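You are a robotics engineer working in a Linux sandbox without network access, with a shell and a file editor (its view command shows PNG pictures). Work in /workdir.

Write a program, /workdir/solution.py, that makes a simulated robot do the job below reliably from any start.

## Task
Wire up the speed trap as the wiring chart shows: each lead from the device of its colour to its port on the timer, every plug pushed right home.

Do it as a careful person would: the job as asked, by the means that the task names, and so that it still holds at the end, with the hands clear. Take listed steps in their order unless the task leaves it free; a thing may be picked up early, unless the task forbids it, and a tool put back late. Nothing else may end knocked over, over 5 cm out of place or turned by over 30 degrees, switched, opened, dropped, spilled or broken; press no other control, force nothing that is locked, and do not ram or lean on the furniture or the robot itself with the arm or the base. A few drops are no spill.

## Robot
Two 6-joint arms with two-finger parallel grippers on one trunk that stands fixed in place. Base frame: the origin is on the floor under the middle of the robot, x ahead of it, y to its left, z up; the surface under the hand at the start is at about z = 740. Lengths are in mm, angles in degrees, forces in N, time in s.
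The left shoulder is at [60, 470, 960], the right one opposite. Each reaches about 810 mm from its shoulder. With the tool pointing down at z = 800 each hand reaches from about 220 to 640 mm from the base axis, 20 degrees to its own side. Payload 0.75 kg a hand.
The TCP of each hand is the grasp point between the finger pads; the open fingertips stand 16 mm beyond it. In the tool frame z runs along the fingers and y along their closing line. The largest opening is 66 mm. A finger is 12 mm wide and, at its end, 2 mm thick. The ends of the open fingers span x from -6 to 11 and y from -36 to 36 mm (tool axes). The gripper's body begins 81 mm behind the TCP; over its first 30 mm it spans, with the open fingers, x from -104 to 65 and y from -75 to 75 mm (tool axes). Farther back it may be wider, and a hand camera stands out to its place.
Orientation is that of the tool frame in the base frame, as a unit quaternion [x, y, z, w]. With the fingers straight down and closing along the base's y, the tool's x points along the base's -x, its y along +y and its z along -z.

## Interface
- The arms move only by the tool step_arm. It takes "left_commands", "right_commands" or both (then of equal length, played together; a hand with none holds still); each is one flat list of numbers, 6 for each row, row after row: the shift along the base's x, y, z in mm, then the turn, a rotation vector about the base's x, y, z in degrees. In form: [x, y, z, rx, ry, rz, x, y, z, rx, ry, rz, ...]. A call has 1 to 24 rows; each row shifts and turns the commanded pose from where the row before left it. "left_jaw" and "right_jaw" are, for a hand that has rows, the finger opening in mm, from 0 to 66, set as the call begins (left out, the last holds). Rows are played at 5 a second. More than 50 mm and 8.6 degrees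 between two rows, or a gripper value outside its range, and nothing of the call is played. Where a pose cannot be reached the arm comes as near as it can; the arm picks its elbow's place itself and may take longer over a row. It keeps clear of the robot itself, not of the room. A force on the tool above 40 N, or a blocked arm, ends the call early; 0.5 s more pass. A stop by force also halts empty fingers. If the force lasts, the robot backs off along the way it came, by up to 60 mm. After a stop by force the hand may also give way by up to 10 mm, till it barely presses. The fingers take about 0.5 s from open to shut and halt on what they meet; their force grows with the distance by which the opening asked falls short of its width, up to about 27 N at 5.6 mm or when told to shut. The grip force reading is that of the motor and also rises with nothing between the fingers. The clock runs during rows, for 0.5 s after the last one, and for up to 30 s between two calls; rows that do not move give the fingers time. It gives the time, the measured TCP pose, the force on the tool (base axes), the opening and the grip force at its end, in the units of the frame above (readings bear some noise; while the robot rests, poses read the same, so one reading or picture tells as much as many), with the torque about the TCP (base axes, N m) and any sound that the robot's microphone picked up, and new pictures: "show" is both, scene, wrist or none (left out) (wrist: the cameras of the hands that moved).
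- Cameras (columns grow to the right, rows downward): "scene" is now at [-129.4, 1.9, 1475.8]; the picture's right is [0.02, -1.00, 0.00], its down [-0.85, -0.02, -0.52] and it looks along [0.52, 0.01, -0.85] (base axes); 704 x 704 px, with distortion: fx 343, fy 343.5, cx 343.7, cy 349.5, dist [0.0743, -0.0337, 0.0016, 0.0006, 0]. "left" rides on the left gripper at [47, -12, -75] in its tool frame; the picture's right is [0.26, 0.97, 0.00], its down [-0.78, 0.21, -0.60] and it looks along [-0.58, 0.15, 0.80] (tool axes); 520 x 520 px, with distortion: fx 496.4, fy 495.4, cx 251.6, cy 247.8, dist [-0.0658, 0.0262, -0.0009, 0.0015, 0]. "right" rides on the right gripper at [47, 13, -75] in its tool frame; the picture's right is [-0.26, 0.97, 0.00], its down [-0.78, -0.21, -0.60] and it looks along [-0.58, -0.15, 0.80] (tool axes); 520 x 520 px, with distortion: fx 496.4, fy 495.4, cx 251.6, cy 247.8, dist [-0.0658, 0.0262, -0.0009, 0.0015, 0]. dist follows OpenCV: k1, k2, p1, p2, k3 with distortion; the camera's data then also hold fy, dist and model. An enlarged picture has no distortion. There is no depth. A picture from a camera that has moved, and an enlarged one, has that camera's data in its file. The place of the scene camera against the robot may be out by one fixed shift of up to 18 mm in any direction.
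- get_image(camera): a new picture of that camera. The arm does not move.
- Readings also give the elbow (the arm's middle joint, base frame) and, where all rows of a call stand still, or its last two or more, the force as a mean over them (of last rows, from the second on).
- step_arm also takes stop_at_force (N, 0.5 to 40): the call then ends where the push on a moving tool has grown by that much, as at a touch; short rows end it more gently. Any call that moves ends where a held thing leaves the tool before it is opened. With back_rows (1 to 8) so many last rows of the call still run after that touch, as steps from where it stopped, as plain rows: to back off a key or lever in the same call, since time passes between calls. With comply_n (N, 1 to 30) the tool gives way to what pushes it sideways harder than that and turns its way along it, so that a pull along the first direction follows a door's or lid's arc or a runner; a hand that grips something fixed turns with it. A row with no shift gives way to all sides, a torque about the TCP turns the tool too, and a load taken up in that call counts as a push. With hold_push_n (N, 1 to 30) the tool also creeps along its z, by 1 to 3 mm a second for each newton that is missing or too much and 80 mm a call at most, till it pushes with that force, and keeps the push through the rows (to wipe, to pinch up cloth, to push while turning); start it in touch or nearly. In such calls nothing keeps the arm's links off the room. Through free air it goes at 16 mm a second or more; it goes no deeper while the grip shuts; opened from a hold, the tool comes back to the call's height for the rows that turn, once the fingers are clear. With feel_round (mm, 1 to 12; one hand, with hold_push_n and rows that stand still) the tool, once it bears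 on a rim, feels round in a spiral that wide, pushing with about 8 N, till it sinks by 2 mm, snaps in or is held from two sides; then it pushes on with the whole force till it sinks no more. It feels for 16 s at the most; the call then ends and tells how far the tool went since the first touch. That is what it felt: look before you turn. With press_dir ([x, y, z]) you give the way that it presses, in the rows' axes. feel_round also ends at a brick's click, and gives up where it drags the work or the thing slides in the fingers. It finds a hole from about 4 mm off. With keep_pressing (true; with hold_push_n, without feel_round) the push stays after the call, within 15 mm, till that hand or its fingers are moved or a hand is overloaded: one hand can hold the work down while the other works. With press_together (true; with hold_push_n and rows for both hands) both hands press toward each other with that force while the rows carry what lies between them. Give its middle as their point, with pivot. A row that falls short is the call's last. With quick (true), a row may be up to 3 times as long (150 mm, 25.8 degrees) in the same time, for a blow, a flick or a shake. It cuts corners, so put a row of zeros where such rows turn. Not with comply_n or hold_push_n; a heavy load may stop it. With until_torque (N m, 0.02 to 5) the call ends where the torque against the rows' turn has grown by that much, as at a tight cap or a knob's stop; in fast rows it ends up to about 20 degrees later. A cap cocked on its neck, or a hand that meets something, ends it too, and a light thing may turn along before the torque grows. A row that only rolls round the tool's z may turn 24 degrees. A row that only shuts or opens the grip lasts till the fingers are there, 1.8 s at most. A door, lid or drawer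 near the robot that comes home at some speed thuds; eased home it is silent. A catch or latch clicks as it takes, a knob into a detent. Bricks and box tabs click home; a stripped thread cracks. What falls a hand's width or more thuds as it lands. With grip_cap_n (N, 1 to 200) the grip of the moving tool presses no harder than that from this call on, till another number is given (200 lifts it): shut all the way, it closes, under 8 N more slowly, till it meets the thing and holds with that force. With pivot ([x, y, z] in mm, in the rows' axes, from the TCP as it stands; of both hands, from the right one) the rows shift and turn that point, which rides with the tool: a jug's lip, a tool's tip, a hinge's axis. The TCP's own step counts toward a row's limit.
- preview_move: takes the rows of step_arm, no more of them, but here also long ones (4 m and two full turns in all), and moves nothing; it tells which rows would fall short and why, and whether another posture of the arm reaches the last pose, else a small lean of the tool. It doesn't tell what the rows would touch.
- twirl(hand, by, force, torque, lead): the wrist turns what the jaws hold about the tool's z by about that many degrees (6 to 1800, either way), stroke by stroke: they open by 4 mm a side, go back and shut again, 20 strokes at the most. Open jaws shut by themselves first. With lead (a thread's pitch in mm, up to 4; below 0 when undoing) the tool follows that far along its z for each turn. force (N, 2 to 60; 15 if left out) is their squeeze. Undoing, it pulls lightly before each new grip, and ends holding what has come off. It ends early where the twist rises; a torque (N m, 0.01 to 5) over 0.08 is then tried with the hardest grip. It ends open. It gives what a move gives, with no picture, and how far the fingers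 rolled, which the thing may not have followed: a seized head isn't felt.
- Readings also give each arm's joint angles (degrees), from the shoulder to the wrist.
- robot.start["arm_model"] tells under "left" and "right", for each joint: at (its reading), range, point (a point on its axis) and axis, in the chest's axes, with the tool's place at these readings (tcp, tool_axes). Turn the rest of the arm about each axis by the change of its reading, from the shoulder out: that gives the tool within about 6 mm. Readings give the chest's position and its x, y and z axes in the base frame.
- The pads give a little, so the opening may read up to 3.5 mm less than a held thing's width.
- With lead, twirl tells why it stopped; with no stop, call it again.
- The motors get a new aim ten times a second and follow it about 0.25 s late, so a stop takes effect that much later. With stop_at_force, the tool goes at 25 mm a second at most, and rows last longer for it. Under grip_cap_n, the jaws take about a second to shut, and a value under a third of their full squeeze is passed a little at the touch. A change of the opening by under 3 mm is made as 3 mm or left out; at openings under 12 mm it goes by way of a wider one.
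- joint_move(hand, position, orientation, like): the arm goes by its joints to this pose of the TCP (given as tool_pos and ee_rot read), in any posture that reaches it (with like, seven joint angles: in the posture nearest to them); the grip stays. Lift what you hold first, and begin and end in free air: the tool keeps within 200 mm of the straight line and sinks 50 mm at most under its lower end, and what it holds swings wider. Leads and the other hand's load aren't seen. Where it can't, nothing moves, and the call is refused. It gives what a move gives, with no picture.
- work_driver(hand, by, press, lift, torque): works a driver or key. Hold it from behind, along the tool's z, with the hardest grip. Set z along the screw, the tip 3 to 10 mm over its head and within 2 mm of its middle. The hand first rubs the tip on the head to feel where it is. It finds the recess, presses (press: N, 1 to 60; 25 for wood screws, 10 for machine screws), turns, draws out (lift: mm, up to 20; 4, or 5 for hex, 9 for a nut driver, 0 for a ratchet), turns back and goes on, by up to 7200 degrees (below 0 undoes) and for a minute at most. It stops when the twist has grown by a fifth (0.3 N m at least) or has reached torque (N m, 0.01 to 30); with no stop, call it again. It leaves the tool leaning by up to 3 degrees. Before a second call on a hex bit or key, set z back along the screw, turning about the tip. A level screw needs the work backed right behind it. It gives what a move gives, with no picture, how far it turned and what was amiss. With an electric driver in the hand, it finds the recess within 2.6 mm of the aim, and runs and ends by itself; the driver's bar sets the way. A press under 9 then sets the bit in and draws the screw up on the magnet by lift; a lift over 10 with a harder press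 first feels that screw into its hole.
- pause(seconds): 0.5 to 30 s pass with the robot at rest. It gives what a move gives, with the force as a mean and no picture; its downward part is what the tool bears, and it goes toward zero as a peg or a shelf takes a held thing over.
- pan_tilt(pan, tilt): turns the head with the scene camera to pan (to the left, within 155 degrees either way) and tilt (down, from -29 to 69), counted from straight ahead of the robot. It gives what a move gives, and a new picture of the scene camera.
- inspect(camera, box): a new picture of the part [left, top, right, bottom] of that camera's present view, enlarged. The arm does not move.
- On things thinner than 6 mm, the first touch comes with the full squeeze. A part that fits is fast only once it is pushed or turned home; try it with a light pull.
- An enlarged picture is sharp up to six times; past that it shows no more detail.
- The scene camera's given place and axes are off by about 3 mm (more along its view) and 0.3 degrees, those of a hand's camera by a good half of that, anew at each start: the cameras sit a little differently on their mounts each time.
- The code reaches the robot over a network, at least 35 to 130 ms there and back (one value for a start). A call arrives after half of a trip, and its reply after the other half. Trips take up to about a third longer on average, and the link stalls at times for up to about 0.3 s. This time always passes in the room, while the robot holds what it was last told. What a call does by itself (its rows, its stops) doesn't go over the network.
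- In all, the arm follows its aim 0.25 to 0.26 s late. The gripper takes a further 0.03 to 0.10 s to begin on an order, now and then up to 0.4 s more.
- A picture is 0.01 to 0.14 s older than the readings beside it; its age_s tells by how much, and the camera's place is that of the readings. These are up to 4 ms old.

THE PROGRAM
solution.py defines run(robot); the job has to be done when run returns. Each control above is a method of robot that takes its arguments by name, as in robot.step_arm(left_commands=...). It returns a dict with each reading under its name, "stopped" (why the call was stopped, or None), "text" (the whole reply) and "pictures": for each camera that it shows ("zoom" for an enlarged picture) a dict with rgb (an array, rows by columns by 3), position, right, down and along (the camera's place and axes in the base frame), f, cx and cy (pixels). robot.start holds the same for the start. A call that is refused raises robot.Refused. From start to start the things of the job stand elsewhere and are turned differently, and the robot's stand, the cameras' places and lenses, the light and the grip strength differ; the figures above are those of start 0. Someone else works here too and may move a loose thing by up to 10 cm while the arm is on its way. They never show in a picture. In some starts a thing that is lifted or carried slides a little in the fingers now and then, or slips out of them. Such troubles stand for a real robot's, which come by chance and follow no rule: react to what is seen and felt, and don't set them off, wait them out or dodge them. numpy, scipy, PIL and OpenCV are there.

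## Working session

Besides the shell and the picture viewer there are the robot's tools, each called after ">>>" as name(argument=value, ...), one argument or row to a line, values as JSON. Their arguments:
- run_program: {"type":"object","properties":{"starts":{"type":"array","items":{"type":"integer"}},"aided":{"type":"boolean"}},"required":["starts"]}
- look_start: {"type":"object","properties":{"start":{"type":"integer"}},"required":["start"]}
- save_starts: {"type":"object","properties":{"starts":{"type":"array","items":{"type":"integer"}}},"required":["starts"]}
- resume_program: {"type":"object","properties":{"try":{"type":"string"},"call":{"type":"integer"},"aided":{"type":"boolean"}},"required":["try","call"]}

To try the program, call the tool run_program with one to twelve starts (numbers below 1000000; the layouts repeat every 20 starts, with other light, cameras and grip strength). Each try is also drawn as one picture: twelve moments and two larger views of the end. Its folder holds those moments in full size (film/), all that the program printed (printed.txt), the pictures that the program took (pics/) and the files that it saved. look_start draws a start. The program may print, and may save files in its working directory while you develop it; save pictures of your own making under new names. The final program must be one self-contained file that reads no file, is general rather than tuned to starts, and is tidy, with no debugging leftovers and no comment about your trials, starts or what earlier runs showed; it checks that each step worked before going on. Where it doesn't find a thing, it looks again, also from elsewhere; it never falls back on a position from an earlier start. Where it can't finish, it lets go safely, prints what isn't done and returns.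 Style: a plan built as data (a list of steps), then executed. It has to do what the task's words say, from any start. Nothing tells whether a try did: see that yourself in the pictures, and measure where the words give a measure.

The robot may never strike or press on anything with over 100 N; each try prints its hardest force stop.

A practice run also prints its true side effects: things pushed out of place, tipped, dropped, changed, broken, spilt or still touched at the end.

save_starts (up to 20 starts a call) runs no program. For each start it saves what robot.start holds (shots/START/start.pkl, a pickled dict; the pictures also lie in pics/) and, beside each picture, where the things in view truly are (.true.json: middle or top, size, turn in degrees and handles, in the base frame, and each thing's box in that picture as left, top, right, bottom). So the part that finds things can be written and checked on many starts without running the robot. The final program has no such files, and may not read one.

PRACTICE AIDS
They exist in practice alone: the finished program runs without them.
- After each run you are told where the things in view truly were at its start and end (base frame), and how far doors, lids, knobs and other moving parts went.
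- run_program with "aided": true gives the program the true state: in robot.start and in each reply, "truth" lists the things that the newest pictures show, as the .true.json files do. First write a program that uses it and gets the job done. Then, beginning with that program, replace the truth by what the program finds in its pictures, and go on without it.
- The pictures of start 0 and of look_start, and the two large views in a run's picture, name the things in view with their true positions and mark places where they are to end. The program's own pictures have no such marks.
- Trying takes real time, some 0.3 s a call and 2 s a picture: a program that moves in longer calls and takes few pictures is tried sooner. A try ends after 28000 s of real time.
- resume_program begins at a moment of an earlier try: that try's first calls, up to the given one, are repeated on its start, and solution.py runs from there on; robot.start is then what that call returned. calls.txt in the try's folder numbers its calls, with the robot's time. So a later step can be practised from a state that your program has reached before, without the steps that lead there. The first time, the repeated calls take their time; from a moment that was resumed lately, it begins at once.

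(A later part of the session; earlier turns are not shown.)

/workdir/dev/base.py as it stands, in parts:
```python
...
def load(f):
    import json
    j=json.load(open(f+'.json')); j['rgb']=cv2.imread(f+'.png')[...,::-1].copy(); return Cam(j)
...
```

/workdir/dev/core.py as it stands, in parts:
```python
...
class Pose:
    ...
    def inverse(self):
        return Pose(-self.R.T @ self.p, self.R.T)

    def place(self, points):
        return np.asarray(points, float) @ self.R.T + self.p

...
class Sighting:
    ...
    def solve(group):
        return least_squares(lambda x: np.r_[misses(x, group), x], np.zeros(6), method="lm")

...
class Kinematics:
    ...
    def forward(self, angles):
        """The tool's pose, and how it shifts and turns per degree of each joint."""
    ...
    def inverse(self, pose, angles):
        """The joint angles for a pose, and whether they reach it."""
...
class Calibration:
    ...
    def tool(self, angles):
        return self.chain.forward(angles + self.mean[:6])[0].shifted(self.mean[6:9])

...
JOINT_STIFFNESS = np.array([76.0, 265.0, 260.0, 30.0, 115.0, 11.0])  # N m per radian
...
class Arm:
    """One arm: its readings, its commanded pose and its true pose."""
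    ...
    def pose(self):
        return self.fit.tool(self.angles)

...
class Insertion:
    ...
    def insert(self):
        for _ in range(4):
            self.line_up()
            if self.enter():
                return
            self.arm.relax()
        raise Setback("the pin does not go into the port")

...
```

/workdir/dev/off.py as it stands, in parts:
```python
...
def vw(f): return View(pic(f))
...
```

View /workdir/tmp/a.png

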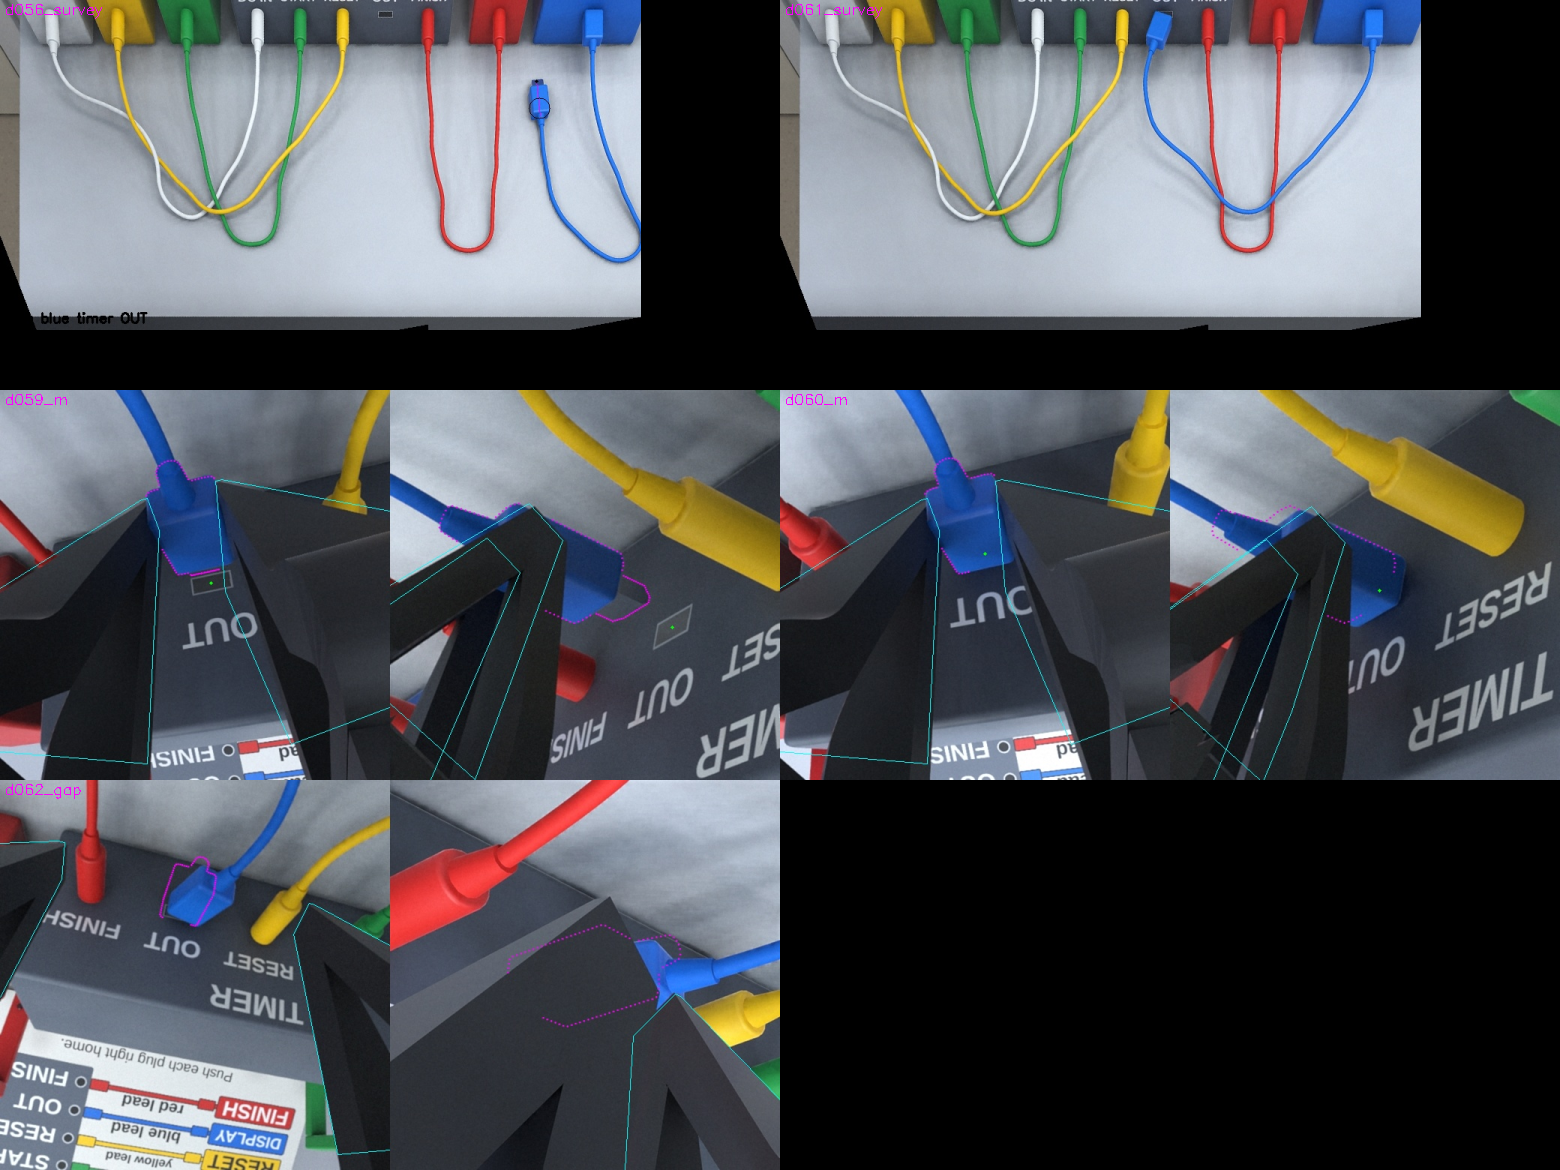

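```bash
cd /workdir; ls runs/028_start526/film; grep -n "" runs/028_start526/calls.txt | awk '$2>=950 && $2<=1050' | head -70 | tr '\n' ';'; ls runs/028_start526/pics | wc -l
```

```text
00_0s.png
01_47s.png
02_101s.png
03_167s.png
04_259s.png
05_406s.png
06_588s.png
07_786s.png
08_971s.png
09_1195s.png
10_1475s.png
11_1752s.png
496:496 950.6 s step_arm;497:497 951.9 s step_arm;498:498 953.7 s step_arm;499:499 955.8 s step_arm;500:500 958.9 s step_arm;501:501 962.4 s step_arm;502:502 962.7 s get_image;503:503 964.8 s step_arm;504:504 966.3 s step_arm;505:505 966.6 s get_image;506:506 967.1 s inspect;507:507 968.9 s step_arm;508:508 970.6 s step_arm;509:509 971.1 s get_image;510:510 971.6 s inspect;511:511 973.6 s step_arm;512:512 975.5 s step_arm;513:513 977.3 s step_arm;514:514 981.2 s step_arm;515:515 983.4 s step_arm;516:516 987.3 s step_arm;517:517 991.5 s step_arm;518:518 994.6 s step_arm;519:519 997.6 s step_arm;520:520 999.9 s step_arm;521:521 1001.9 s step_arm;522:522 1003.9 s step_arm;523:523 1005.8 s step_arm;524:524 1008.0 s step_arm;525:525 1010.2 s step_arm;526:526 1012.5 s step_arm;527:527 1014.3 s step_arm;528:528 1015.2 s get_image;529:529 1015.6 s inspect;530:530 1018.3 s step_arm;531:531 1020.3 s step_arm;532:532 1022.5 s step_arm;533:533 1024.6 s step_arm;534:534 1025.9 s step_arm;535:535 1027.7 s step_arm;536:536 1030.8 s step_arm;537:537 1034.5 s step_arm;538:538 1034.8 s inspect;539:539 1035.2 s inspect;540:540 1035.6 s inspect;541:541 1040.6 s step_arm;542:542 1041.0 s get_image;543:543 1044.8 s step_arm;544:544 1045.1 s get_image;545:545 1045.6 s inspect;546:546 1049.2 s step_arm;650
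```

View /workdir/runs/028_start526/film.png

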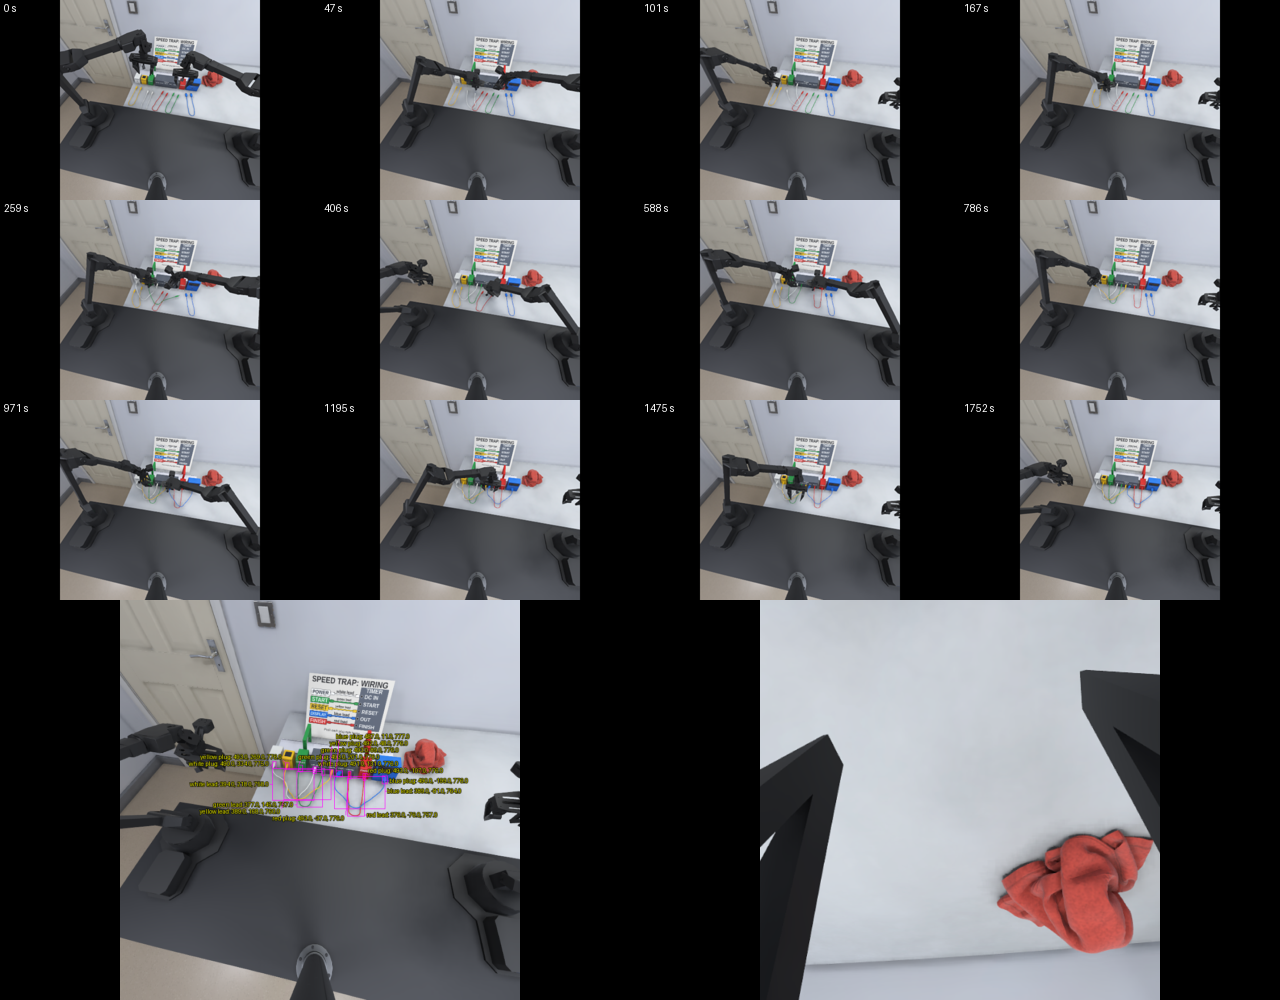

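```bash
cd /workdir; awk '$1>=385 && $1<=597' runs/028_start526/printed.txt | grep -vE "learn|hover" | cut -c1-200; awk '$1>=864 && $1<=935' runs/028_start526/printed.txt | grep -vE "learn|hover" | cut -c1-200
```

```text
 385.9 SURVEY d027 home 4 tDC IN:-0.5/0.83 POWER:-0.3/0.87 tSTART:-0.5/0.82 START:-0.4/0.53 | y0.85 y0.77 b0.79 b0.77 r0.76 r0.79
 385.9 MOVE plug red FINISH right tilt 18 roll 0 (-76 -82 -29) grip 18/0 (6.5, 6.5) cost 0.0 burden 0.0 
 403.3   down [-0.3   0.76  0.32  0.12 -0.07  0.11] [-0.2  1.1  4.4]
 406.4   width 10.4
 418.8   approach (-21, -18) [-18.17   0.03  -0.72] [0.12 0.1  0.07] [-3.4 -2.9  0.6]
 418.8   measure d029 n 1 q [0.62, 0.52] sup [0.75 0.6  0.   0.73 0.84 0.83] moved [ 0.71 -0.33 -1.43  0.11  0.16 -0.49] tip [-17.46  -0.42  -2.19] [ 0.23  0.27 -0.41] anch [-0.04 -0.13 -0.05] [ 0.19 
 423.0   approach (-14, -11) [-10.56   0.72  -0.06] [-0.02  0.16  0.05] [-3.7 -3.1  1.1]
 423.0   measure d030 n 1 q [0.63, 0.51] sup [0.74 0.51 0.   0.81 0.86 0.74] moved [-0.12  0.08 -0.12  0.04  0.17 -0.13] tip [-10.68   0.76  -0.21] [ 0.02  0.33 -0.07] anch [-0.1   0.03 -0.17] [ 0.22 
 429.5   approach (-7, -4, -1.5) [-1.22  1.18  0.13] [ 0.07 -0.32  0.15] [-4.  -3.1  1.2]
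 437.8   approach (-7, -4, -1.5) [-0.83  1.45  4.93] [ 0.11 -0.34  0.02] [-3.5 -3.4  0.7]
 448.3   approach (-7, -4, -1.5) [-1.37  0.69  1.  ] [-0.1  -0.1   0.34] [-4.2 -3.7  1.4]
 451.1   approach (3,) [0.98 0.1  1.06] [-0.16 -0.01  0.4 ] [-4.1 -4.1  0.5]
 454.8   push 3 [1.44 0.27 0.44] [-0.22  0.18  0.32] [-4.4 -1.3 -0.7] 10.4
 460.1   push 6 [ 3.23 -0.35  0.26] [-0.36 -0.24  0.23] [-6.7  1.  -2.9] 10.4
 467.5   push 8 [ 4.86 -0.11  0.41] [-0.55 -0.34  0.9 ] [-10.3  -4.4  -2.3] 10.4
 499.1   push 11 [ 8.56 -0.22  1.13] [-0.2  -0.73  0.6 ] [-11.2  -1.8  -3.2] 10.4
 501.4   push 14 [10.35 -0.04  1.03] [-0.42 -0.42  0.11] [-19.7  -6.    1.4] 10.4
 503.3   push 17 [14.36  0.04  0.92] [-0.43 -0.41  0.56] [-22.1  -4.6  -0.4] 10.4
 505.2   push 19 [14.5  0.2  0.8] [-0.34 -0.18  0.26] [-27.7  -7.2   0.1] 10.4
 505.2   measure d031 n 21 q [] sup [0.29 0.27 0.   0.75 0.4  0.  ] moved [1.23 0.92 2.13 0.06 1.17 1.23] tip [15.72  1.41  2.64] [-0.27  0.98  1.49] anch [-0.1   0.03 -0.17] [ 0.22 -0.47  1.  ]
 505.2   letgo [15.73  0.2   0.8 ] [-27.7  -7.2   0.1] 10.4
 517.5 SURVEY d032 home 5 tDC IN:-0.5/0.84 POWER:-0.4/0.87 tSTART:-0.5/0.81 START:-0.4/0.52 FINISH:-0.5/0.50 | y0.85 y0.78 b0.79 b0.76 r0.79
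 517.5 MOVE plug red timer FINISH right tilt 25 roll 0 (-57 27 32) grip 18/0 (6.5, 6.5) cost 0.0 burden 2.0 
 538.0   down [-0.2   0.2   0.02  0.03  0.14 -0.07] [-4.6 -9.2  5. ]
 541.0   width 10.4
 553.5   approach (-21, -18) [-16.23   3.42   3.75] [ 0.3  -0.21  0.31] [-2.  -3.3  0.3]
 553.5   measure d034 n 1 q [0.64, 0.51] sup [0.7  0.84 0.   0.79 0.77 0.82] moved [ 1.23 -0.44 -0.8   0.18 -0.15 -0.  ] tip [-15.     2.98   2.99] [ 0.47 -0.35  0.31] anch [ 0.03 -0.44  0.16] [ 0.05 
 558.2   approach (-14, -11) [-12.8  -2.   -4.3] [-0.21  0.31  0.26] [-4.1 -6.   0.8]
 558.2   measure d035 n 1 q [0.61, 0.51] sup [0.71 0.88 0.   0.79 0.87 0.75] moved [ 0.    0.2  -0.31 -0.01  0.24 -0.27] tip [-12.79  -1.87  -4.66] [-0.22  0.56 -0.01] anch [ 0.02 -0.08  0.08] [ 0.32 
 565.8   approach (-7, -4, -1.5) [-0.97 -0.22 -0.53] [0.03 0.08 0.12] [-3.7 -4.6  1.1]
 567.9   approach (3,) [ 2.15 -0.07  0.33] [ 0.17 -0.01  0.3 ] [-4.1 -4.3  0.7]
 570.1   push 3 [ 2.57 -0.45 -0.01] [-0.12 -0.13  0.31] [-4.2 -1.9 -0.9] 10.4
 572.4   push 6 [ 4.7  -0.17  0.19] [-0.28 -0.34  0.34] [-9.3 -4.5 -0.8] 10.4
 574.6   push 8 [ 8.22 -0.34 -0.26] [-0.19 -0.43  0.36] [-8.4 -0.7 -1.6] 10.4
 577.0   push 11 [ 9.59  0.01 -0.04] [-0.57 -0.32  0.55] [-16.4  -7.4  -0.8] 10.4
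 579.0   push 14 [14.56 -0.38  0.3 ] [-0.07 -0.56  0.41] [-13.4  -0.1  -1.6] 10.4
 581.3   push 17 [14.67 -0.28  0.06] [-0.47 -0.34  0.37] [-23.1  -7.7  -1.6] 10.4
 582.9   push 19 [14.82 -0.21 -0.04] [-0.69 -0.2   0.21] [-29.8  -9.5   0.9] 10.4
 582.9   measure d036 n 1 q [] sup [0.59 0.55 0.   0.78 0.88 0.  ] moved [-0.29  0.16  0.42  0.06  0.69 -0.02] tip [14.53 -0.05  0.22] [-0.63  0.49  0.19] anch [ 0.02 -0.08  0.08] [ 0.32 -0.51  1.15]
 582.9   letgo [14.53 -0.21 -0.04] [-29.8  -9.5   0.9] 10.4
 596.9 SURVEY d037 home 6 tDC IN:-0.4/0.84 POWER:-0.3/0.87 tSTART:-0.5/0.81 START:-0.4/0.53 tFINISH:-0.4/0.82 FINISH:-0.4/0.51 | y0.84 y0.77 b0.78 b0.77
 596.9 MOVE plug yellow timer RESET left tilt 18 roll 0 (-46 232 2) grip 18/0 (6.5, 6.5) cost 0.0 burden 0.0 
 864.9 SURVEY d051 home 8 tDC IN:-0.4/0.83 POWER:0.3/0.88 tSTART:0.1/0.80 START:-0.3/0.53 tRESET:-0.5/0.77 RESET:-0.4/0.52 tFINISH:-0.4/0.81 FINISH:-0.4/0.51 | b0.79 b0.77
 864.9 MOVE plug blue DISPLAY right tilt 18 roll 0 (-44 -244 8) grip 18/-0 (6.5, 6.5) cost 0.0 burden 0.0 
 883.0   down [-0.2  -0.14  0.83 -0.1  -0.11 -0.09] [-0.1  0.7  2.4]
 886.1   width 16.9
 897.8   approach (-21, -18) [-18.57   0.19  -1.25] [0.01 0.05 0.12] [-2.6 -3.   1.2]
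 897.8   measure d053 n 1 q [0.73, 0.63] sup [0.71 0.61 0.57 0.78 0.75 0.88] moved [ 0.49  0.12 -1.29  0.46  0.52  0.28] tip [-18.09   0.35  -2.63] [0.47 0.57 0.39] anch [-0.03 -0.05 -0.05] [ 0.24 -0.
 902.2   approach (-14, -11) [-9.76 -1.01  0.54] [-0.07 -0.15 -0.03] [-3.3 -3.4  0.3]
 902.2   measure d054 n 1 q [0.69, 0.61] sup [0.71 0.59 0.59 0.8  0.72 0.84] moved [ 0.07 -0.08 -0.03  0.03  0.02 -0.05] tip [-9.7  -1.09  0.51] [-0.04 -0.14 -0.08] anch [-0.02 -0.1  -0.01] [ 0.28 -0.
 908.3   approach (-7, -4, -1.5) [-1.46 -0.41 -0.11] [0.09 0.08 0.17] [-0.9 -0.3  0.2]
 910.4   approach (3,) [0.83 0.93 0.07] [0.15 0.11 0.24] [-4.9 -3.8  1.3]
 911.8   push 3 [1.22 0.86 0.12] [0.07 0.19 0.29] [-4.6 -1.3 -1.3] 16.9
 913.5   push 6 [ 2.6  -0.23  0.15] [-0.52  0.08  0.41] [-8.3 -3.3 -2.5] 16.9
 915.0   push 8 [ 3.23 -0.2   0.01] [-0.11 -0.05 -0.28] [-9.  -0.3 -2.2] 16.9
 916.6   push 11 [4.29 0.08 0.2 ] [-0.41 -0.24  0.67] [-12.4  -0.3  -3.5] 16.9
 918.3   push 14 [5.13 0.17 0.04] [-0.34 -0.31  1.01] [-17.3  -2.   -1.8] 16.9
 920.0   push 17 [ 8.58 -0.08  0.23] [-0.13 -0.51  1.04] [-13.9   1.1  -6.6] 16.9
 921.6   push 19 [ 9.9  -0.3   0.21] [-0.3  -0.31  0.23] [-23.3  -2.1  -2. ] 16.9
 921.6   measure d055 n 21 q [] sup [0.67 0.61 0.   0.55 0.31 0.  ] moved [-0.66  0.12  0.54  0.32  0.41 -0.11] tip [ 9.25 -0.2   0.68] [0.02 0.09 0.12] anch [-0.02 -0.1  -0.01] [ 0.28 -0.61  1.17]
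 921.6   letgo [ 9.25 -0.3   0.2 ] [-23.3  -2.1  -2. ] 16.9
 934.8 SURVEY d056 home 9 tDC IN:-0.4/0.83 POWER:0.3/0.87 tSTART:-0.4/0.82 START:-0.3/0.54 tRESET:-0.5/0.77 RESET:-0.4/0.52 DISPLAY:-0.4/0.56 tFINISH:-0.4/0.80 FINISH:-0.4/0.51 | b0.75
 934.8 MOVE plug blue timer OUT right tilt 25 roll 0 (-51 -198 6) grip 20/0 (6.5, 6.5) cost 5.2 burden 5.2 
```

```bash
cd /workdir; sed -n 1,60p dev/off.py; ls runs/028_start526/pics | sed -n '500,520p'; awk '$1>=795 && $1<=865' runs/028_start526/printed.txt | grep -vE "learn|hover" | cut -c1-120; ls shots | head -30
```

```text
import sys,json,glob,pickle,time; sys.path.insert(0,'/workdir/dev')
import numpy as np, cv2
from core import *
np.set_printoptions(precision=2,suppress=True,linewidth=200)
def pic(f):
    f=f[:-4] if f.endswith('.png') else f
    j=json.load(open(f+'.json')); j['rgb']=cv2.imread(f+'.png')[...,::-1].copy(); return j
def vw(f): return View(pic(f))
def surveys():
    out={}
    for d in glob.glob('/workdir/runs/00[34]_start*'): out[int(d.split('start')[1])]=d
    return dict(sorted(out.items()))
def panel_of(s):
    d=surveys()[s]
    l,r=rough_row(vw(d+'/pics/001_scene'))
    return find_panel([vw(f) for f in sorted(glob.glob(d+'/pics/*zoom.png'))[1:]],l,r)
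def save(ims,ncol=3,sc=1,f='/workdir/tmp/a.png'):
    ims=[np.clip(i,0,255).astype(np.uint8) for i in ims]
    if sc!=1: ims=[cv2.resize(i,None,fx=sc,fy=sc,interpolation=cv2.INTER_AREA if sc<1 else cv2.INTER_CUBIC) for i in ims]
    h=max(i.shape[0] for i in ims); w=max(i.shape[1] for i in ims)
    ims=[cv2.copyMakeBorder(i,0,h-i.shape[0],0,w-i.shape[1],0) for i in ims]
    while len(ims)%ncol: ims.append(np.zeros_like(ims[0]))
    cv2.imwrite(f,np.vstack([np.hstack(ims[i:i+ncol]) for i in range(0,len(ims),ncol)])[...,::-1])
def overlay(v,pose,colour,covers=(),sc=1,wall=None):
    im=np.clip(v.rgb,0,255).astype(np.uint8).copy()
    if sc!=1: im=cv2.resize(im,None,fx=sc,fy=sc,interpolation=cv2.INTER_CUBIC)
    e=Edges(v,colour,pose,1.0,covers,wall)
    for c in covers: cv2.polylines(im,[((Hull(v,c).pixels+.5)*sc-.5).astype(np.int32)],True,(0,255,255),1)
    for p in v.pixels(e.points): cv2.circle(im,tuple(np.rint(((p+.5)*sc-.5)*16).astype(int)),10,(255,0,255),-1,cv2.LINE_AA,4)
    return im
def mosaic(views, points):
    """The grid of points as seen by whichever view shows each best."""
    image = np.zeros(points.shape, np.float32)
    best = np.zeros(points.shape[:2])
    for view in views:
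        pixels = view.pixels(points)
        inset = np.minimum(pixels, view.size - 1 - pixels).min(-1)
        better = inset > best
        image[better] = sampled(view.rgb, pixels)[better]
        best[better] = inset[better]
    return image, best > 1


799_left.png
802_left.json
802_left.png
805_left.json
805_left.png
808_right.json
808_right.png
810_right.json
810_right.png
812_right.json
812_right.png
815_left.json
815_left.png
818_left.json
818_left.png
821_left.json
821_left.png
824_left.json
824_left.png
827_left.json
827_left.png
 795.4 SURVEY d046 home 7 tDC IN:-0.4/0.84 POWER:0.1/0.86 tSTART:-0.4/0.81 START:-0.3/0.53 tRESET:-0.5/0.80 tFINISH:0.1/
 795.4 MOVE plug yellow RESET left tilt 12 roll 0 (-52 247 21) grip 18/-0 (6.5, 6.5) cost 0.0 burden 0.0 
 811.4   down [ 0.83 -0.   -0.19 -0.11 -0.14  0.08] [ 0.9 -0.6  2. ]
 814.4   width 10.4
 826.4   approach (-21, -18) [-17.87  -0.17   0.34] [ 0.01 -0.12  0.01] [-3.5  1.3  0.4]
 826.4   measure d048 n 1 q [0.69, 0.61] sup [0.58 0.53 0.   0.79 0.82 0.72] moved [-0.41  0.32 -1.6   0.05  3.86 -0.16]
 832.7   approach (-14, -11) [-11.07  -0.59   1.38] [-0.2  -0.35  0.16] [-2.7  1.4  1.7]
 832.7   measure d049 n 1 q [0.69, 0.61] sup [0.61 0.55 0.   0.76 0.78 0.73] moved [ 0.03  0.3  -0.34  0.05  0.58  0.67]
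 839.1   approach (-7, -4, -1.5) [-2.94 -0.14 -0.15] [0.01 0.04 0.29] [-3.5  2.5  1.2]
 841.2   approach (3,) [ 1.46 -0.56 -0.02] [0.13 0.01 0.38] [-5.2  2.4  0.5]
 842.6   push 3 [ 2.73  0.38 -0.39] [ 0.15  0.07 -0.11] [-3.4  0.5 -0.5] 10.4
 844.3   push 6 [ 3.85  0.39 -0.27] [ 0.26  0.06 -0.13] [-7.5  1.5 -1.9] 10.4
 845.8   push 8 [ 5.49  0.57 -0.27] [ 0.27 -0.14 -0.09] [-10.3   1.2  -0.5] 10.4
 847.4   push 11 [8.82 0.6  0.96] [ 0.28 -0.37 -0.19] [-11.4   2.1  -3.5] 10.4
 849.1   push 14 [10.75  0.53  0.88] [ 0.15 -0.09  0.37] [-20.1   3.5   0.3] 10.4
 850.8   push 17 [14.82  0.27  0.78] [ 0.03 -0.18 -0.  ] [-20.6   2.7   1.8] 10.4
 852.4   push 19 [15.52  0.28 -0.02] [0.04 0.34 0.03] [-28.    5.5   1.4] 10.4
 852.4   measure d050 n 21 q [] sup [0.59 0.21 0.   0.8  0.52 0.  ] moved [-0.32 -0.78  1.86  0.24 -0.48 -0.84] tip [15.
 852.4   letgo [15.19  0.28 -0.01] [-28.    5.5   1.4] 10.4
 864.9 SURVEY d051 home 8 tDC IN:-0.4/0.83 POWER:0.3/0.88 tSTART:0.1/0.80 START:-0.3/0.53 tRESET:-0.5/0.77 RESET:-0.4/0.
 864.9 MOVE plug blue DISPLAY right tilt 18 roll 0 (-44 -244 8) grip 18/-0 (6.5, 6.5) cost 0.0 burden 0.0 
0
1
10
11
12
13
14
15
16
17
18
19
2
3
4
5
6
7
8
9
```

```bash
cd /workdir; ls runs/028_start526/pics | grep -E "^(57|58|59|60)[0-9]" | grep png | tr '\n' ' '; cat > tmp/t30.py <<'E'
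import sys; sys.path.insert(0,'/workdir/dev')
from off import *
start=pickle.load(open('/workdir/shots/6/start.pkl','rb'))
class R: pass
r=R(); r.start=start
arm=Arm(r,'right')
print(arm.chain.limits, arm.chain.length, arm.chain.points)
mount=arm.read.inverse()@arm.lens.pose
for f in sorted(glob.glob('/workdir/runs/028_start526/pics/*_right.png')):
    n=int(f.split('/')[-1][:3])
    if 560<n<620:
        v=vw(f); tool=v.pose@mount.inverse()
        a,ok=arm.chain.inverse(tool,arm.resting_angles)
        print(n,tool.p,a,ok,np.linalg.norm(tool.place(arm.chain.wrist)-arm.chain.points[1]))
        lev=np.degrees(arm.chain.forward(a)[1])/1000
        on=np.linalg.solve(lev,np.r_[1,0,0,0,0,0])
        print('    per 27N',np.degrees(lev[:3].T@np.array([27,0,0])/JOINT_STIFFNESS),'onward',on/np.abs(on).max())
E
python3 tmp/t30.py
```

```text
582_right.png 583_zoom.png 593_zoom.png 594_zoom.png 595_zoom.png 597_left.png 599_right.png 600_zoom.png 603_zoom.png 604_zoom.png 605_zoom.png 607_right.png 609_right.png [[-175.  175.]
 [-104.   70.]
 [   2.  178.]
 [-175.  175.]
 [-105.  126.]
 [-175.  175.]] 605.8900033515738 [[  60.1 -469.9  911.8]
 [  60.1 -469.9  959.9]
 [ 139.3 -325.6 1217.7]
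 [ 234.2 -152.6 1250. ]
 [ 281.7  -66.  1266.1]
 [ 280.8  -67.5 1161.4]]
563 [461.84  10.3  791.43] [ 57.05  59.15  48.87 -26.1   59.67  67.29] True 573.4828014116696
    per 27N [-9.77 -0.53 -0.88 -7.36 -0.9   0.  ] onward [-0.26  0.5  -1.    0.18  0.34 -0.52]
582 [481.68   8.44 791.63] [ 55.47  62.12  42.99 -25.63  61.63  63.94] True 582.7623292432327
    per 27N [-9.74 -0.56 -0.86 -7.31 -1.01  0.  ] onward [-0.21  0.5  -1.    0.16  0.37 -0.45]
599 [346.04 -97.32 866.42] [ 45.31  17.25 113.35  41.28  26.44 -66.19] True 380.7679684866165
    per 27N [-7.58 -0.38 -1.52 -1.06 -2.59  0.02] onward [-0.65  0.61 -1.   -0.2   0.62 -0.25]
607 [ 398.08 -231.58  889.37] [24.69 31.84 82.76 22.18 89.4  16.59] True 491.606290922637
    per 27N [-4.85 -0.37 -1.59 -2.51 -2.23  0.  ] onward [-0.17  0.57 -1.   -0.07  0.46  0.02]
609 [ 429.01 -147.81  892.57] [35.03 45.65 54.47 15.3  99.13 36.44] True 563.2516190381137
    per 27N [-6.56 -0.32 -1.14 -5.25 -2.02  0.  ] onward [-0.14  0.54 -1.   -0.03  0.49 -0.02]
611 [411.84 -43.31 893.12] [48.6  52.08 39.12  5.29 94.75 49.01] True 588.0172867901224
    per 27N [-8.68 -0.26 -0.8  -7.66 -1.75  0.  ] onward [-0.15  0.52 -1.   -0.01  0.49 -0.1 ]
```

```bash
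cd /workdir; grep -rhoE "[^.;]*commanded pose[^.]*\.[^.]*\." runs/00*/printed.txt runs/01*/printed.txt | sed 's/[0-9.-]\+/N/g' | sort | uniq -c | sort -rn | head -12; grep -rh -m1 -A22 "^t: " runs/00[12]*/printed.txt | head -40; grep -h "!! stopped" runs/02*/printed.txt | sed 's/.*!! stopped//; s/[0-9.-]\+/N/g; s/\[.*//' | sort | uniq -c
```

```text
t: 2.0
left_tool_pos: [295.9, 385.8, 1087.5]
left_ee_rot: [0.001, 1.0, 0.002, -0.005]
left_ft_force: [3.1, -1.0, 1.4]
left_mean force: [2.51, -0.92, 1.02]
left_torque: [-0.01, -0.13, 0.0]
left_gripper_width: 65.9
left_grip_force: 0.1
left_joint angles: [19.6, -19.9, 0.0, 105.2, 0.1, 95.4, 19.4]
left_elbow: [15.9, 485.1, 1262.1]
right_tool_pos: [287.9, -332.9, 1074.8]
right_ee_rot: [-0.001, 1.0, -0.002, -0.004]
right_ft_force: [3.1, 1.4, 0.8]
right_mean force: [2.43, 1.04, 0.92]
right_torque: [0.03, -0.13, 0.0]
right_gripper_width: 65.9
right_grip_force: 0.0
right_joint angles: [31.0, -17.2, 0.0, 105.3, 0.1, 92.6, 30.9]
right_elbow: [33.1, -486.1, 1264.0]
left joints allow a turn about the tool's z of: [190.0, -150.0]
right joints allow a turn about the tool's z of: [140.0, -200.0]
chest position: [0.0, -0.1, 960.0]
chest axes: [[1.0, 0.0, 0.0], [0.0, 1.0, 0.0], [0.0, 0.0, 1.0]]
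     12  left stopped in row N (left hand): the arm was blocked; the commanded pose  
     23  left stopped in row N (left hand): the arm was blocked; the commanded pose is now the measured one | t: N left_tool_pos: 
      2  left stopped in row N (left hand): the force on the tool passed its limit a 
      1  left stopped in row N (left hand): the held thing left the tool; the comma 
      2  left stopped in row N (left hand): the held thing left the tool; the comman 
     15  right stopped in row N (right hand): the arm was blocked; the commanded pose 
      1  right stopped in row N (right hand): the arm was blocked; the commanded pose is now the measured one | t: N left_tool_pos: 
      1  right stopped in row N (right hand): the held thing left the tool; the comma 
```

```bash
cd /workdir; grep -h -B1 -A3 -E "push (21|24|27) " runs/02[5-8]*/printed.txt | grep -E "push (19|21|24|27)|!!|letgo" | cut -c1-110 | head -70
```

```text
  65.5   push 21 [ 8.8  -1.86  1.62] [ 0.45 -0.38 -0.13] [-27.9   5.3  -1.4] 10.4
  67.2   push 24 [ 9.32 -2.23  1.64] [ 0.38 -0.38 -0.24] [-29.3   3.4  -1.5] 10.7
  68.4   !! stopped left stopped in row 3 (left hand): the arm was blocked; the commanded pose  [-1.3  2.2  1.
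  68.4   push 27 [ 9.7  -0.09  2.18] [ 0.14 -0.59  0.25] [-1.3  2.2  1.3] 10.7
  68.4   letgo [ 9.7  -0.09  2.18] [-1.3  2.2  1.3] 10.7
 360.6   push 19 [10.69 -1.86  0.84] [ 0.48 -0.5  -0.2 ] [-23.3   3.2  -0.4] 10.7
 361.9   push 21 [15.1  -1.59  1.04] [-0.23 -0.87 -0.24] [-19.6  -3.1  -2. ] 10.7
 361.9   letgo [13.83 -1.58  1.02] [-19.6  -3.1  -2. ] 10.7
 688.5   push 19 [11.91 -0.96  0.88] [ 0.24 -0.16 -0.06] [-20.8  -0.1  -3.1] 10.4
 689.6   push 21 [15.03 -0.95  1.3 ] [ 0.07 -0.4   0.11] [-21.6   1.3  -2.7] 10.4
 689.6   letgo [13.9  -0.94  1.29] [-21.6   1.3  -2.7] 10.4
 527.0   push 21 [ 8.07  0.2  -0.16] [-0.57  0.01  0.5 ] [-24.   -1.6  -0.3] 16.9
 528.4   push 24 [ 8.17  0.31 -0.18] [-0.56  0.04  0.48] [-30.6  -4.8  -0.7] 16.9
 530.1   !! stopped right stopped in row 5 (right hand): the arm was blocked; the commanded pose [-2.1 -3.1  1
 530.1   push 27 [ 8.02 -0.16  0.15] [-0.68  0.14  0.32] [-2.1 -3.1  1. ] 16.9
 530.1   letgo [ 8.02 -0.16  0.15] [-2.1 -3.1  1. ] 16.9
 343.9   push 21 [ 9.4  -1.04  0.75] [-0.01 -0.07  0.02] [-27.5   6.1   0.9] 10.6
 345.8   push 24 [ 9.87 -1.37  0.08] [ 0.13 -0.13 -0.02] [-29.4   6.4   0.2] 10.6
 347.7   push 27 [ 9.57 -1.73  0.56] [ 0.16 -0.27 -0.16] [-30.7   3.2   0.2] 10.6
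 347.7   letgo [ 8.43 -1.72  0.56] [-30.7   3.2   0.2] 10.6
 436.8   push 19 [12.93  0.16  1.43] [-0.46 -0.68  0.75] [-20.3  -2.5  -1.1] 10.6
 438.5   push 21 [15.39  0.26  1.33] [-0.21 -0.35  0.56] [-24.4  -3.8   0.3] 10.6
 438.5   letgo [14.32  0.25  1.33] [-24.4  -3.8   0.3] 10.6
 548.9   push 19 [10.29  0.73  0.96] [-19.78  -0.     0.27] [-23.    5.6   2. ] 10.7
 550.5   push 21 [14.53  0.97  1.05] [-20.01  -0.52  -0.11] [-23.7   2.2  -1. ] 10.7
 550.5   letgo [14.62  0.97  1.05] [-23.7   2.2  -1. ] 10.7
1679.0   push 19 [ 6.59  1.47 -0.46] [ 0.5  -0.18 -0.06] [-24.3   5.3  -5.3] 16.8
1680.6   push 21 [10.7   1.56  1.49] [ 0.17 -0.61  0.14] [-22.1   2.3  -7. ] 16.8
1680.6   letgo [9.75 1.56 1.48] [-22.1   2.3  -7. ] 16.8
  93.6   push 19 [ 8.41 -1.69  1.43] [ 0.24 -0.59 -0.03] [-17.   -0.6  -4. ] 10.7
  95.0   push 21 [10.16 -1.72  1.89] [ 0.33 -0.68 -0.28] [-25.    2.5  -2.3] 10.7
  96.9   !! stopped left stopped in row 5 (left hand): the arm was blocked; the commanded pose  [-4.4  3.7  0.
  96.9   push 24 [ 9.45 -0.    2.09] [ 0.55 -0.57 -0.38] [-4.4  3.7  0.4] 10.7
  96.9   letgo [ 9.45 -0.    2.09] [-4.4  3.7  0.4] 10.7
 853.8   !! stopped left stopped in row 5 (left hand): the arm was blocked; the commanded pose  [-0.6 -0.2  0.
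 853.8   push 21 [14.76 -0.02  1.85] [ 0.04 -1.05 -0.24] [-0.6 -0.2  0.7] 10.7
 853.8   letgo [14.76 -0.02  1.85] [-0.6 -0.2  0.7] 10.7
 729.8   push 21 [13.58 -1.74  0.61] [ 0.37 -0.37 -0.42] [-24.6   3.    0.5] 10.6
 731.6   !! stopped left stopped in row 5 (left hand): the arm was blocked; the commanded pose  [-3.6  4.3 -0.
 731.6   push 24 [12.85 -0.24  0.49] [ 0.55 -0.17 -0.18] [-3.6  4.3 -0.1] 10.6
 731.6   letgo [12.85 -0.24  0.49] [-3.6  4.3 -0.1] 10.6
 439.6   push 21 [8.23 0.45 0.23] [-0.46  0.06  0.48] [-29.   -5.   -0.9] 16.8
 440.9   push 24 [8.35 0.57 0.12] [-0.47  0.08  0.51] [-32.8  -3.9   0.8] 16.8
 442.3   push 27 [8.45 0.79 0.03] [-0.46  0.07  0.56] [-38.3  -4.7   2.2] 16.8
 442.3   letgo [8.45 0.79 0.03] [-38.3  -4.7   2.2] 16.8
 115.8   push 21 [ 7.26 -1.61  0.6 ] [ 0.42 -0.36 -0.61] [-26.5   2.8  -2.4] 10.6
 117.4   push 24 [ 7.26 -2.01  0.45] [ 0.49 -0.28 -0.81] [-28.2   1.8  -0.2] 10.6
 118.6   !! stopped left stopped in row 4 (left hand): the arm was blocked; the commanded pose  [-3.4  4.5 -0.
 118.6   push 27 [6.95 0.07 0.81] [ 0.51 -0.03 -0.48] [-3.4  4.5 -0.6] 10.6
 289.5   push 21 [13.35 -1.62  0.26] [ 0.42 -0.   -0.32] [-29.9   3.7   0.1] 10.6
 291.7   push 24 [14.54 -1.96  0.32] [ 0.12 -0.27 -0.37] [-27.8   2.3  -0.4] 10.6
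 293.9   push 27 [14.05 -1.91  0.24] [ 0.21 -0.41 -0.98] [-28.8   0.6  -2.8] 10.6
 293.9   letgo [13.24 -1.9   0.23] [-28.8   0.6  -2.8] 10.6
 373.4   push 21 [ 8.45 -0.07  0.33] [-0.13 -0.06 -0.22] [-28.2  -3.6   0.8] 16.8
 376.5   push 24 [8.36 0.1  0.25] [-0.25  0.11 -0.21] [-30.3  -2.2   2.1] 16.8
 378.1   push 27 [8.48 0.19 0.14] [-0.3   0.12  0.03] [-35.9  -4.5  -0.4] 16.8
 378.1   letgo [10.34  0.2   0.13] [-35.9  -4.5  -0.4] 16.8
 582.2   push 21 [13.61 -0.3  -0.14] [-0.68  0.09  0.03] [-31.7  -8.7   1.2] 10.5
 585.9   push 24 [14.86 -0.33 -0.25] [-0.56 -0.07 -0.08] [-30.   -5.   -0.2] 10.5
 585.9   letgo [13.58 -0.33 -0.25] [-30.   -5.   -0.2] 10.5
1018.3   push 21 [ 7.59 -0.46  0.46] [-0.43 -0.15  0.44] [-7.9 -9.2 -1.6] 16.9
1020.3   push 24 [ 7.73 -0.37  0.2 ] [-0.25 -0.62  0.39] [-1.4  7.2  0.2] 16.9
1022.5   push 27 [ 7.7  -0.61  0.14] [-0.19 -1.28  0.83] [ 0.1 14.2  0.4] 16.9
1022.5   letgo [ 7.7  -0.61  0.14] [ 0.1 14.2  0.4] 16.9
 178.2   push 19 [11.4   0.28  0.88] [0.21 0.01 0.  ] [-26.4   4.1   1. ] 10.4
 179.4   push 21 [15.55  0.25  1.33] [ 0.06 -0.34  0.19] [-26.1   2.8   0. ] 10.4
 179.4   letgo [14.22  0.25  1.32] [-26.1   2.8   0. ] 10.4
 479.6   push 21 [8.38 0.65 0.45] [-0.45  0.01  0.45] [-31.4  -5.5   1.5] 16.9
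 481.2   push 24 [8.36 0.71 0.32] [-0.45  0.08  0.37] [-33.8  -3.8   1.9] 16.9
 482.9   push 27 [ 8.67  0.71 -0.05] [-0.45  0.05  0.37] [-35.3  -5.1   1.5] 16.9
```

```bash
cd /workdir; cp solution.py old/solution_028.py; cp -r src old/src_028; cat > solution.py <<'E'
def run(robot):
    print(robot.start["text"]); print('STOPPED', robot.start["stopped"])
    print({k: v for k, v in robot.start.items() if k not in ("pictures", "text", "arm_model")}.keys())
    print(robot.preview_move(right_commands=[0.0] * 6)["text"])
    print(robot.step_arm(right_commands=[0.0] * 12)["text"])
E
```

```text
(no output)
```

>>> resume_program(
  try="028_start526",
  call=530,
)

```text
start 526: the program ran to its end; ended at 1020 s after 2 calls; force stops 0; side effects: trap blue lead a is still touched; picture: runs/029_start526/film.png
truly, at the start (base frame, mm): white lead middle [294.0, 199.0, 742.0]; white plug middle [412.0, 210.0, 746.0], turned -96.0 degrees; white plug middle [407.0, 164.0, 746.0], turned -96.0 degrees; green lead middle [309.0, -23.0, 742.0]; green plug middle [429.0, -36.0, 746.0], turned -107.0 degrees; green plug middle [416.0, -80.0, 746.0], turned -107.0 degrees; yellow lead middle [326.0, 318.0, 742.0]; yellow plug middle [447.0, 331.0, 746.0], turned -95.0 degrees; yellow plug middle [443.0, 285.0, 746.0], turned -95.0 degrees; blue lead middle [328.0, -194.0, 742.0]; blue plug middle [440.0, -154.0, 746.0], turned -82.0 degrees; blue plug middle [447.0, -199.0, 746.0], turned -82.0 degrees; red lead middle [312.0, 85.0, 742.0]; red plug middle [432.0, 68.0, 746.0], turned -109.0 degrees; red plug middle [417.0, 24.0, 746.0], turned -109.0 degrees
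truly, at the end (base frame, mm): white lead middle [395.0, 217.0, 758.0]; white plug middle [490.0, 334.0, 775.0], turned -88.0 degrees; white plug middle [491.0, 131.0, 776.0], turned -90.0 degrees; green lead middle [377.0, 146.0, 757.0]; green plug middle [493.0, 89.0, 776.0], turned -90.0 degrees; yellow lead middle [389.0, 165.0, 761.0]; yellow plug middle [493.0, 269.0, 776.0], turned -90.0 degrees; yellow plug middle [493.0, 47.0, 776.0], turned -90.0 degrees; blue lead middle [385.0, -98.0, 762.0]; blue plug middle [490.0, 5.0, 776.0], turned -89.0 degrees; red lead middle [376.0, -76.0, 758.0]; red plug middle [493.0, -37.0, 776.0], turned -90.0 degrees; red plug middle [493.0, -107.0, 776.0], turned -90.0 degrees; wiring chart middle [861.0, 28.0, 873.0], turned -92.0 degrees
t: 1018.3
left_tool_pos: [417.0, 175.3, 884.4]
left_ee_rot: [0.516, 0.795, -0.188, 0.26]
left_ft_force: [-0.3, 0.4, -0.5]
left_torque: [-0.03, -0.08, 0.06]
left_gripper_width: 65.9
left_grip_force: 0.0
left_joint angles: [30.1, 14.3, 0.0, 115.6, 51.2, 29.3, -77.1]
left_elbow: [174.0, 404.0, 1236.0]
right_tool_pos: [481.5, 7.7, 791.5]
right_ee_rot: [-0.008, 0.973, -0.007, 0.232]
right_ft_force: [-9.0, -9.8, -0.6]
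right_torque: [0.05, -0.02, -0.01]
right_gripper_width: 16.9
right_grip_force: 32.9
right_joint angles: [55.3, 62.3, 0.0, 42.7, -25.2, 62.0, 63.8]
right_elbow: [227.0, -229.1, 1047.0]
right joints allow a turn about the tool's z of: [110.0, -230.0]
chest position: [0.1, -0.1, 959.9]
chest axes: [[1.0, 0.0, 0.0], [0.0, 1.0, 0.0], [0.0, 0.0, 1.0]]
head pan, tilt: [10.4, 56.1]
STOPPED None
dict_keys(['stopped', 't', 'left_tool_pos', 'left_ee_rot', 'left_ft_force', 'left_torque', 'left_gripper_width', 'left_grip_force', 'left_joint angles', 'left_elbow', 'right_tool_pos', 'right_ee_rot', 'right_ft_force', 'right_torque', 'right_gripper_width', 'right_grip_force', 'right_joint angles', 'right_elbow', "right joints allow a turn about the tool's z of", 'chest position', 'chest axes', 'head pan, tilt'])
every row is in reach
t: 1019.5
left_tool_pos: [417.1, 175.3, 884.4]
left_ee_rot: [0.516, 0.794, -0.188, 0.259]
left_ft_force: [-1.2, -0.1, 0.7]
left_mean force: [-0.72, 0.24, -0.16]
left_torque: [0.01, -0.06, 0.06]
left_gripper_width: 65.9
left_grip_force: 0.0
left_joint angles: [30.1, 14.3, 0.0, 115.6, 51.2, 29.3, -77.1]
left_elbow: [174.0, 404.0, 1236.0]
right_tool_pos: [481.5, 7.7, 791.5]
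right_ee_rot: [-0.007, 0.973, -0.007, 0.232]
right_ft_force: [-8.6, -9.6, -1.3]
right_mean force: [-9.4, -9.06, -1.02]
right_torque: [0.07, -0.01, 0.04]
right_gripper_width: 16.9
right_grip_force: 33.3
right_joint angles: [55.3, 62.3, 0.0, 42.6, -25.2, 62.0, 63.8]
right_elbow: [227.0, -229.1, 1047.0]
right joints allow a turn about the tool's z of: [110.0, -230.0]
chest position: [0.0, -0.1, 959.9]
chest axes: [[1.0, 0.0, 0.0001], [0.0, 1.0, 0.0], [-0.0001, 0.0, 1.0]]
head pan, tilt: [10.4, 56.1]
```

```bash
cd /workdir; cat > solution.py <<'E'
import time
def brief(r): print([l for l in r["text"].split("\n") if not l.startswith(("left", "chest", "head"))], r["stopped"])
def run(robot):
    brief(robot.start)
    print(robot.get_image(camera="right")["text"][:300])
    time.sleep(1.5)
    brief(robot.step_arm(right_commands=[0.0] * 6))
    for k in range(3):
        brief(robot.step_arm(right_commands=[2.0, -1.8, 0, 0.1, 0.1, -0.2] * 3 + [0.0] * 6))
E
```

```text
(no output)
```

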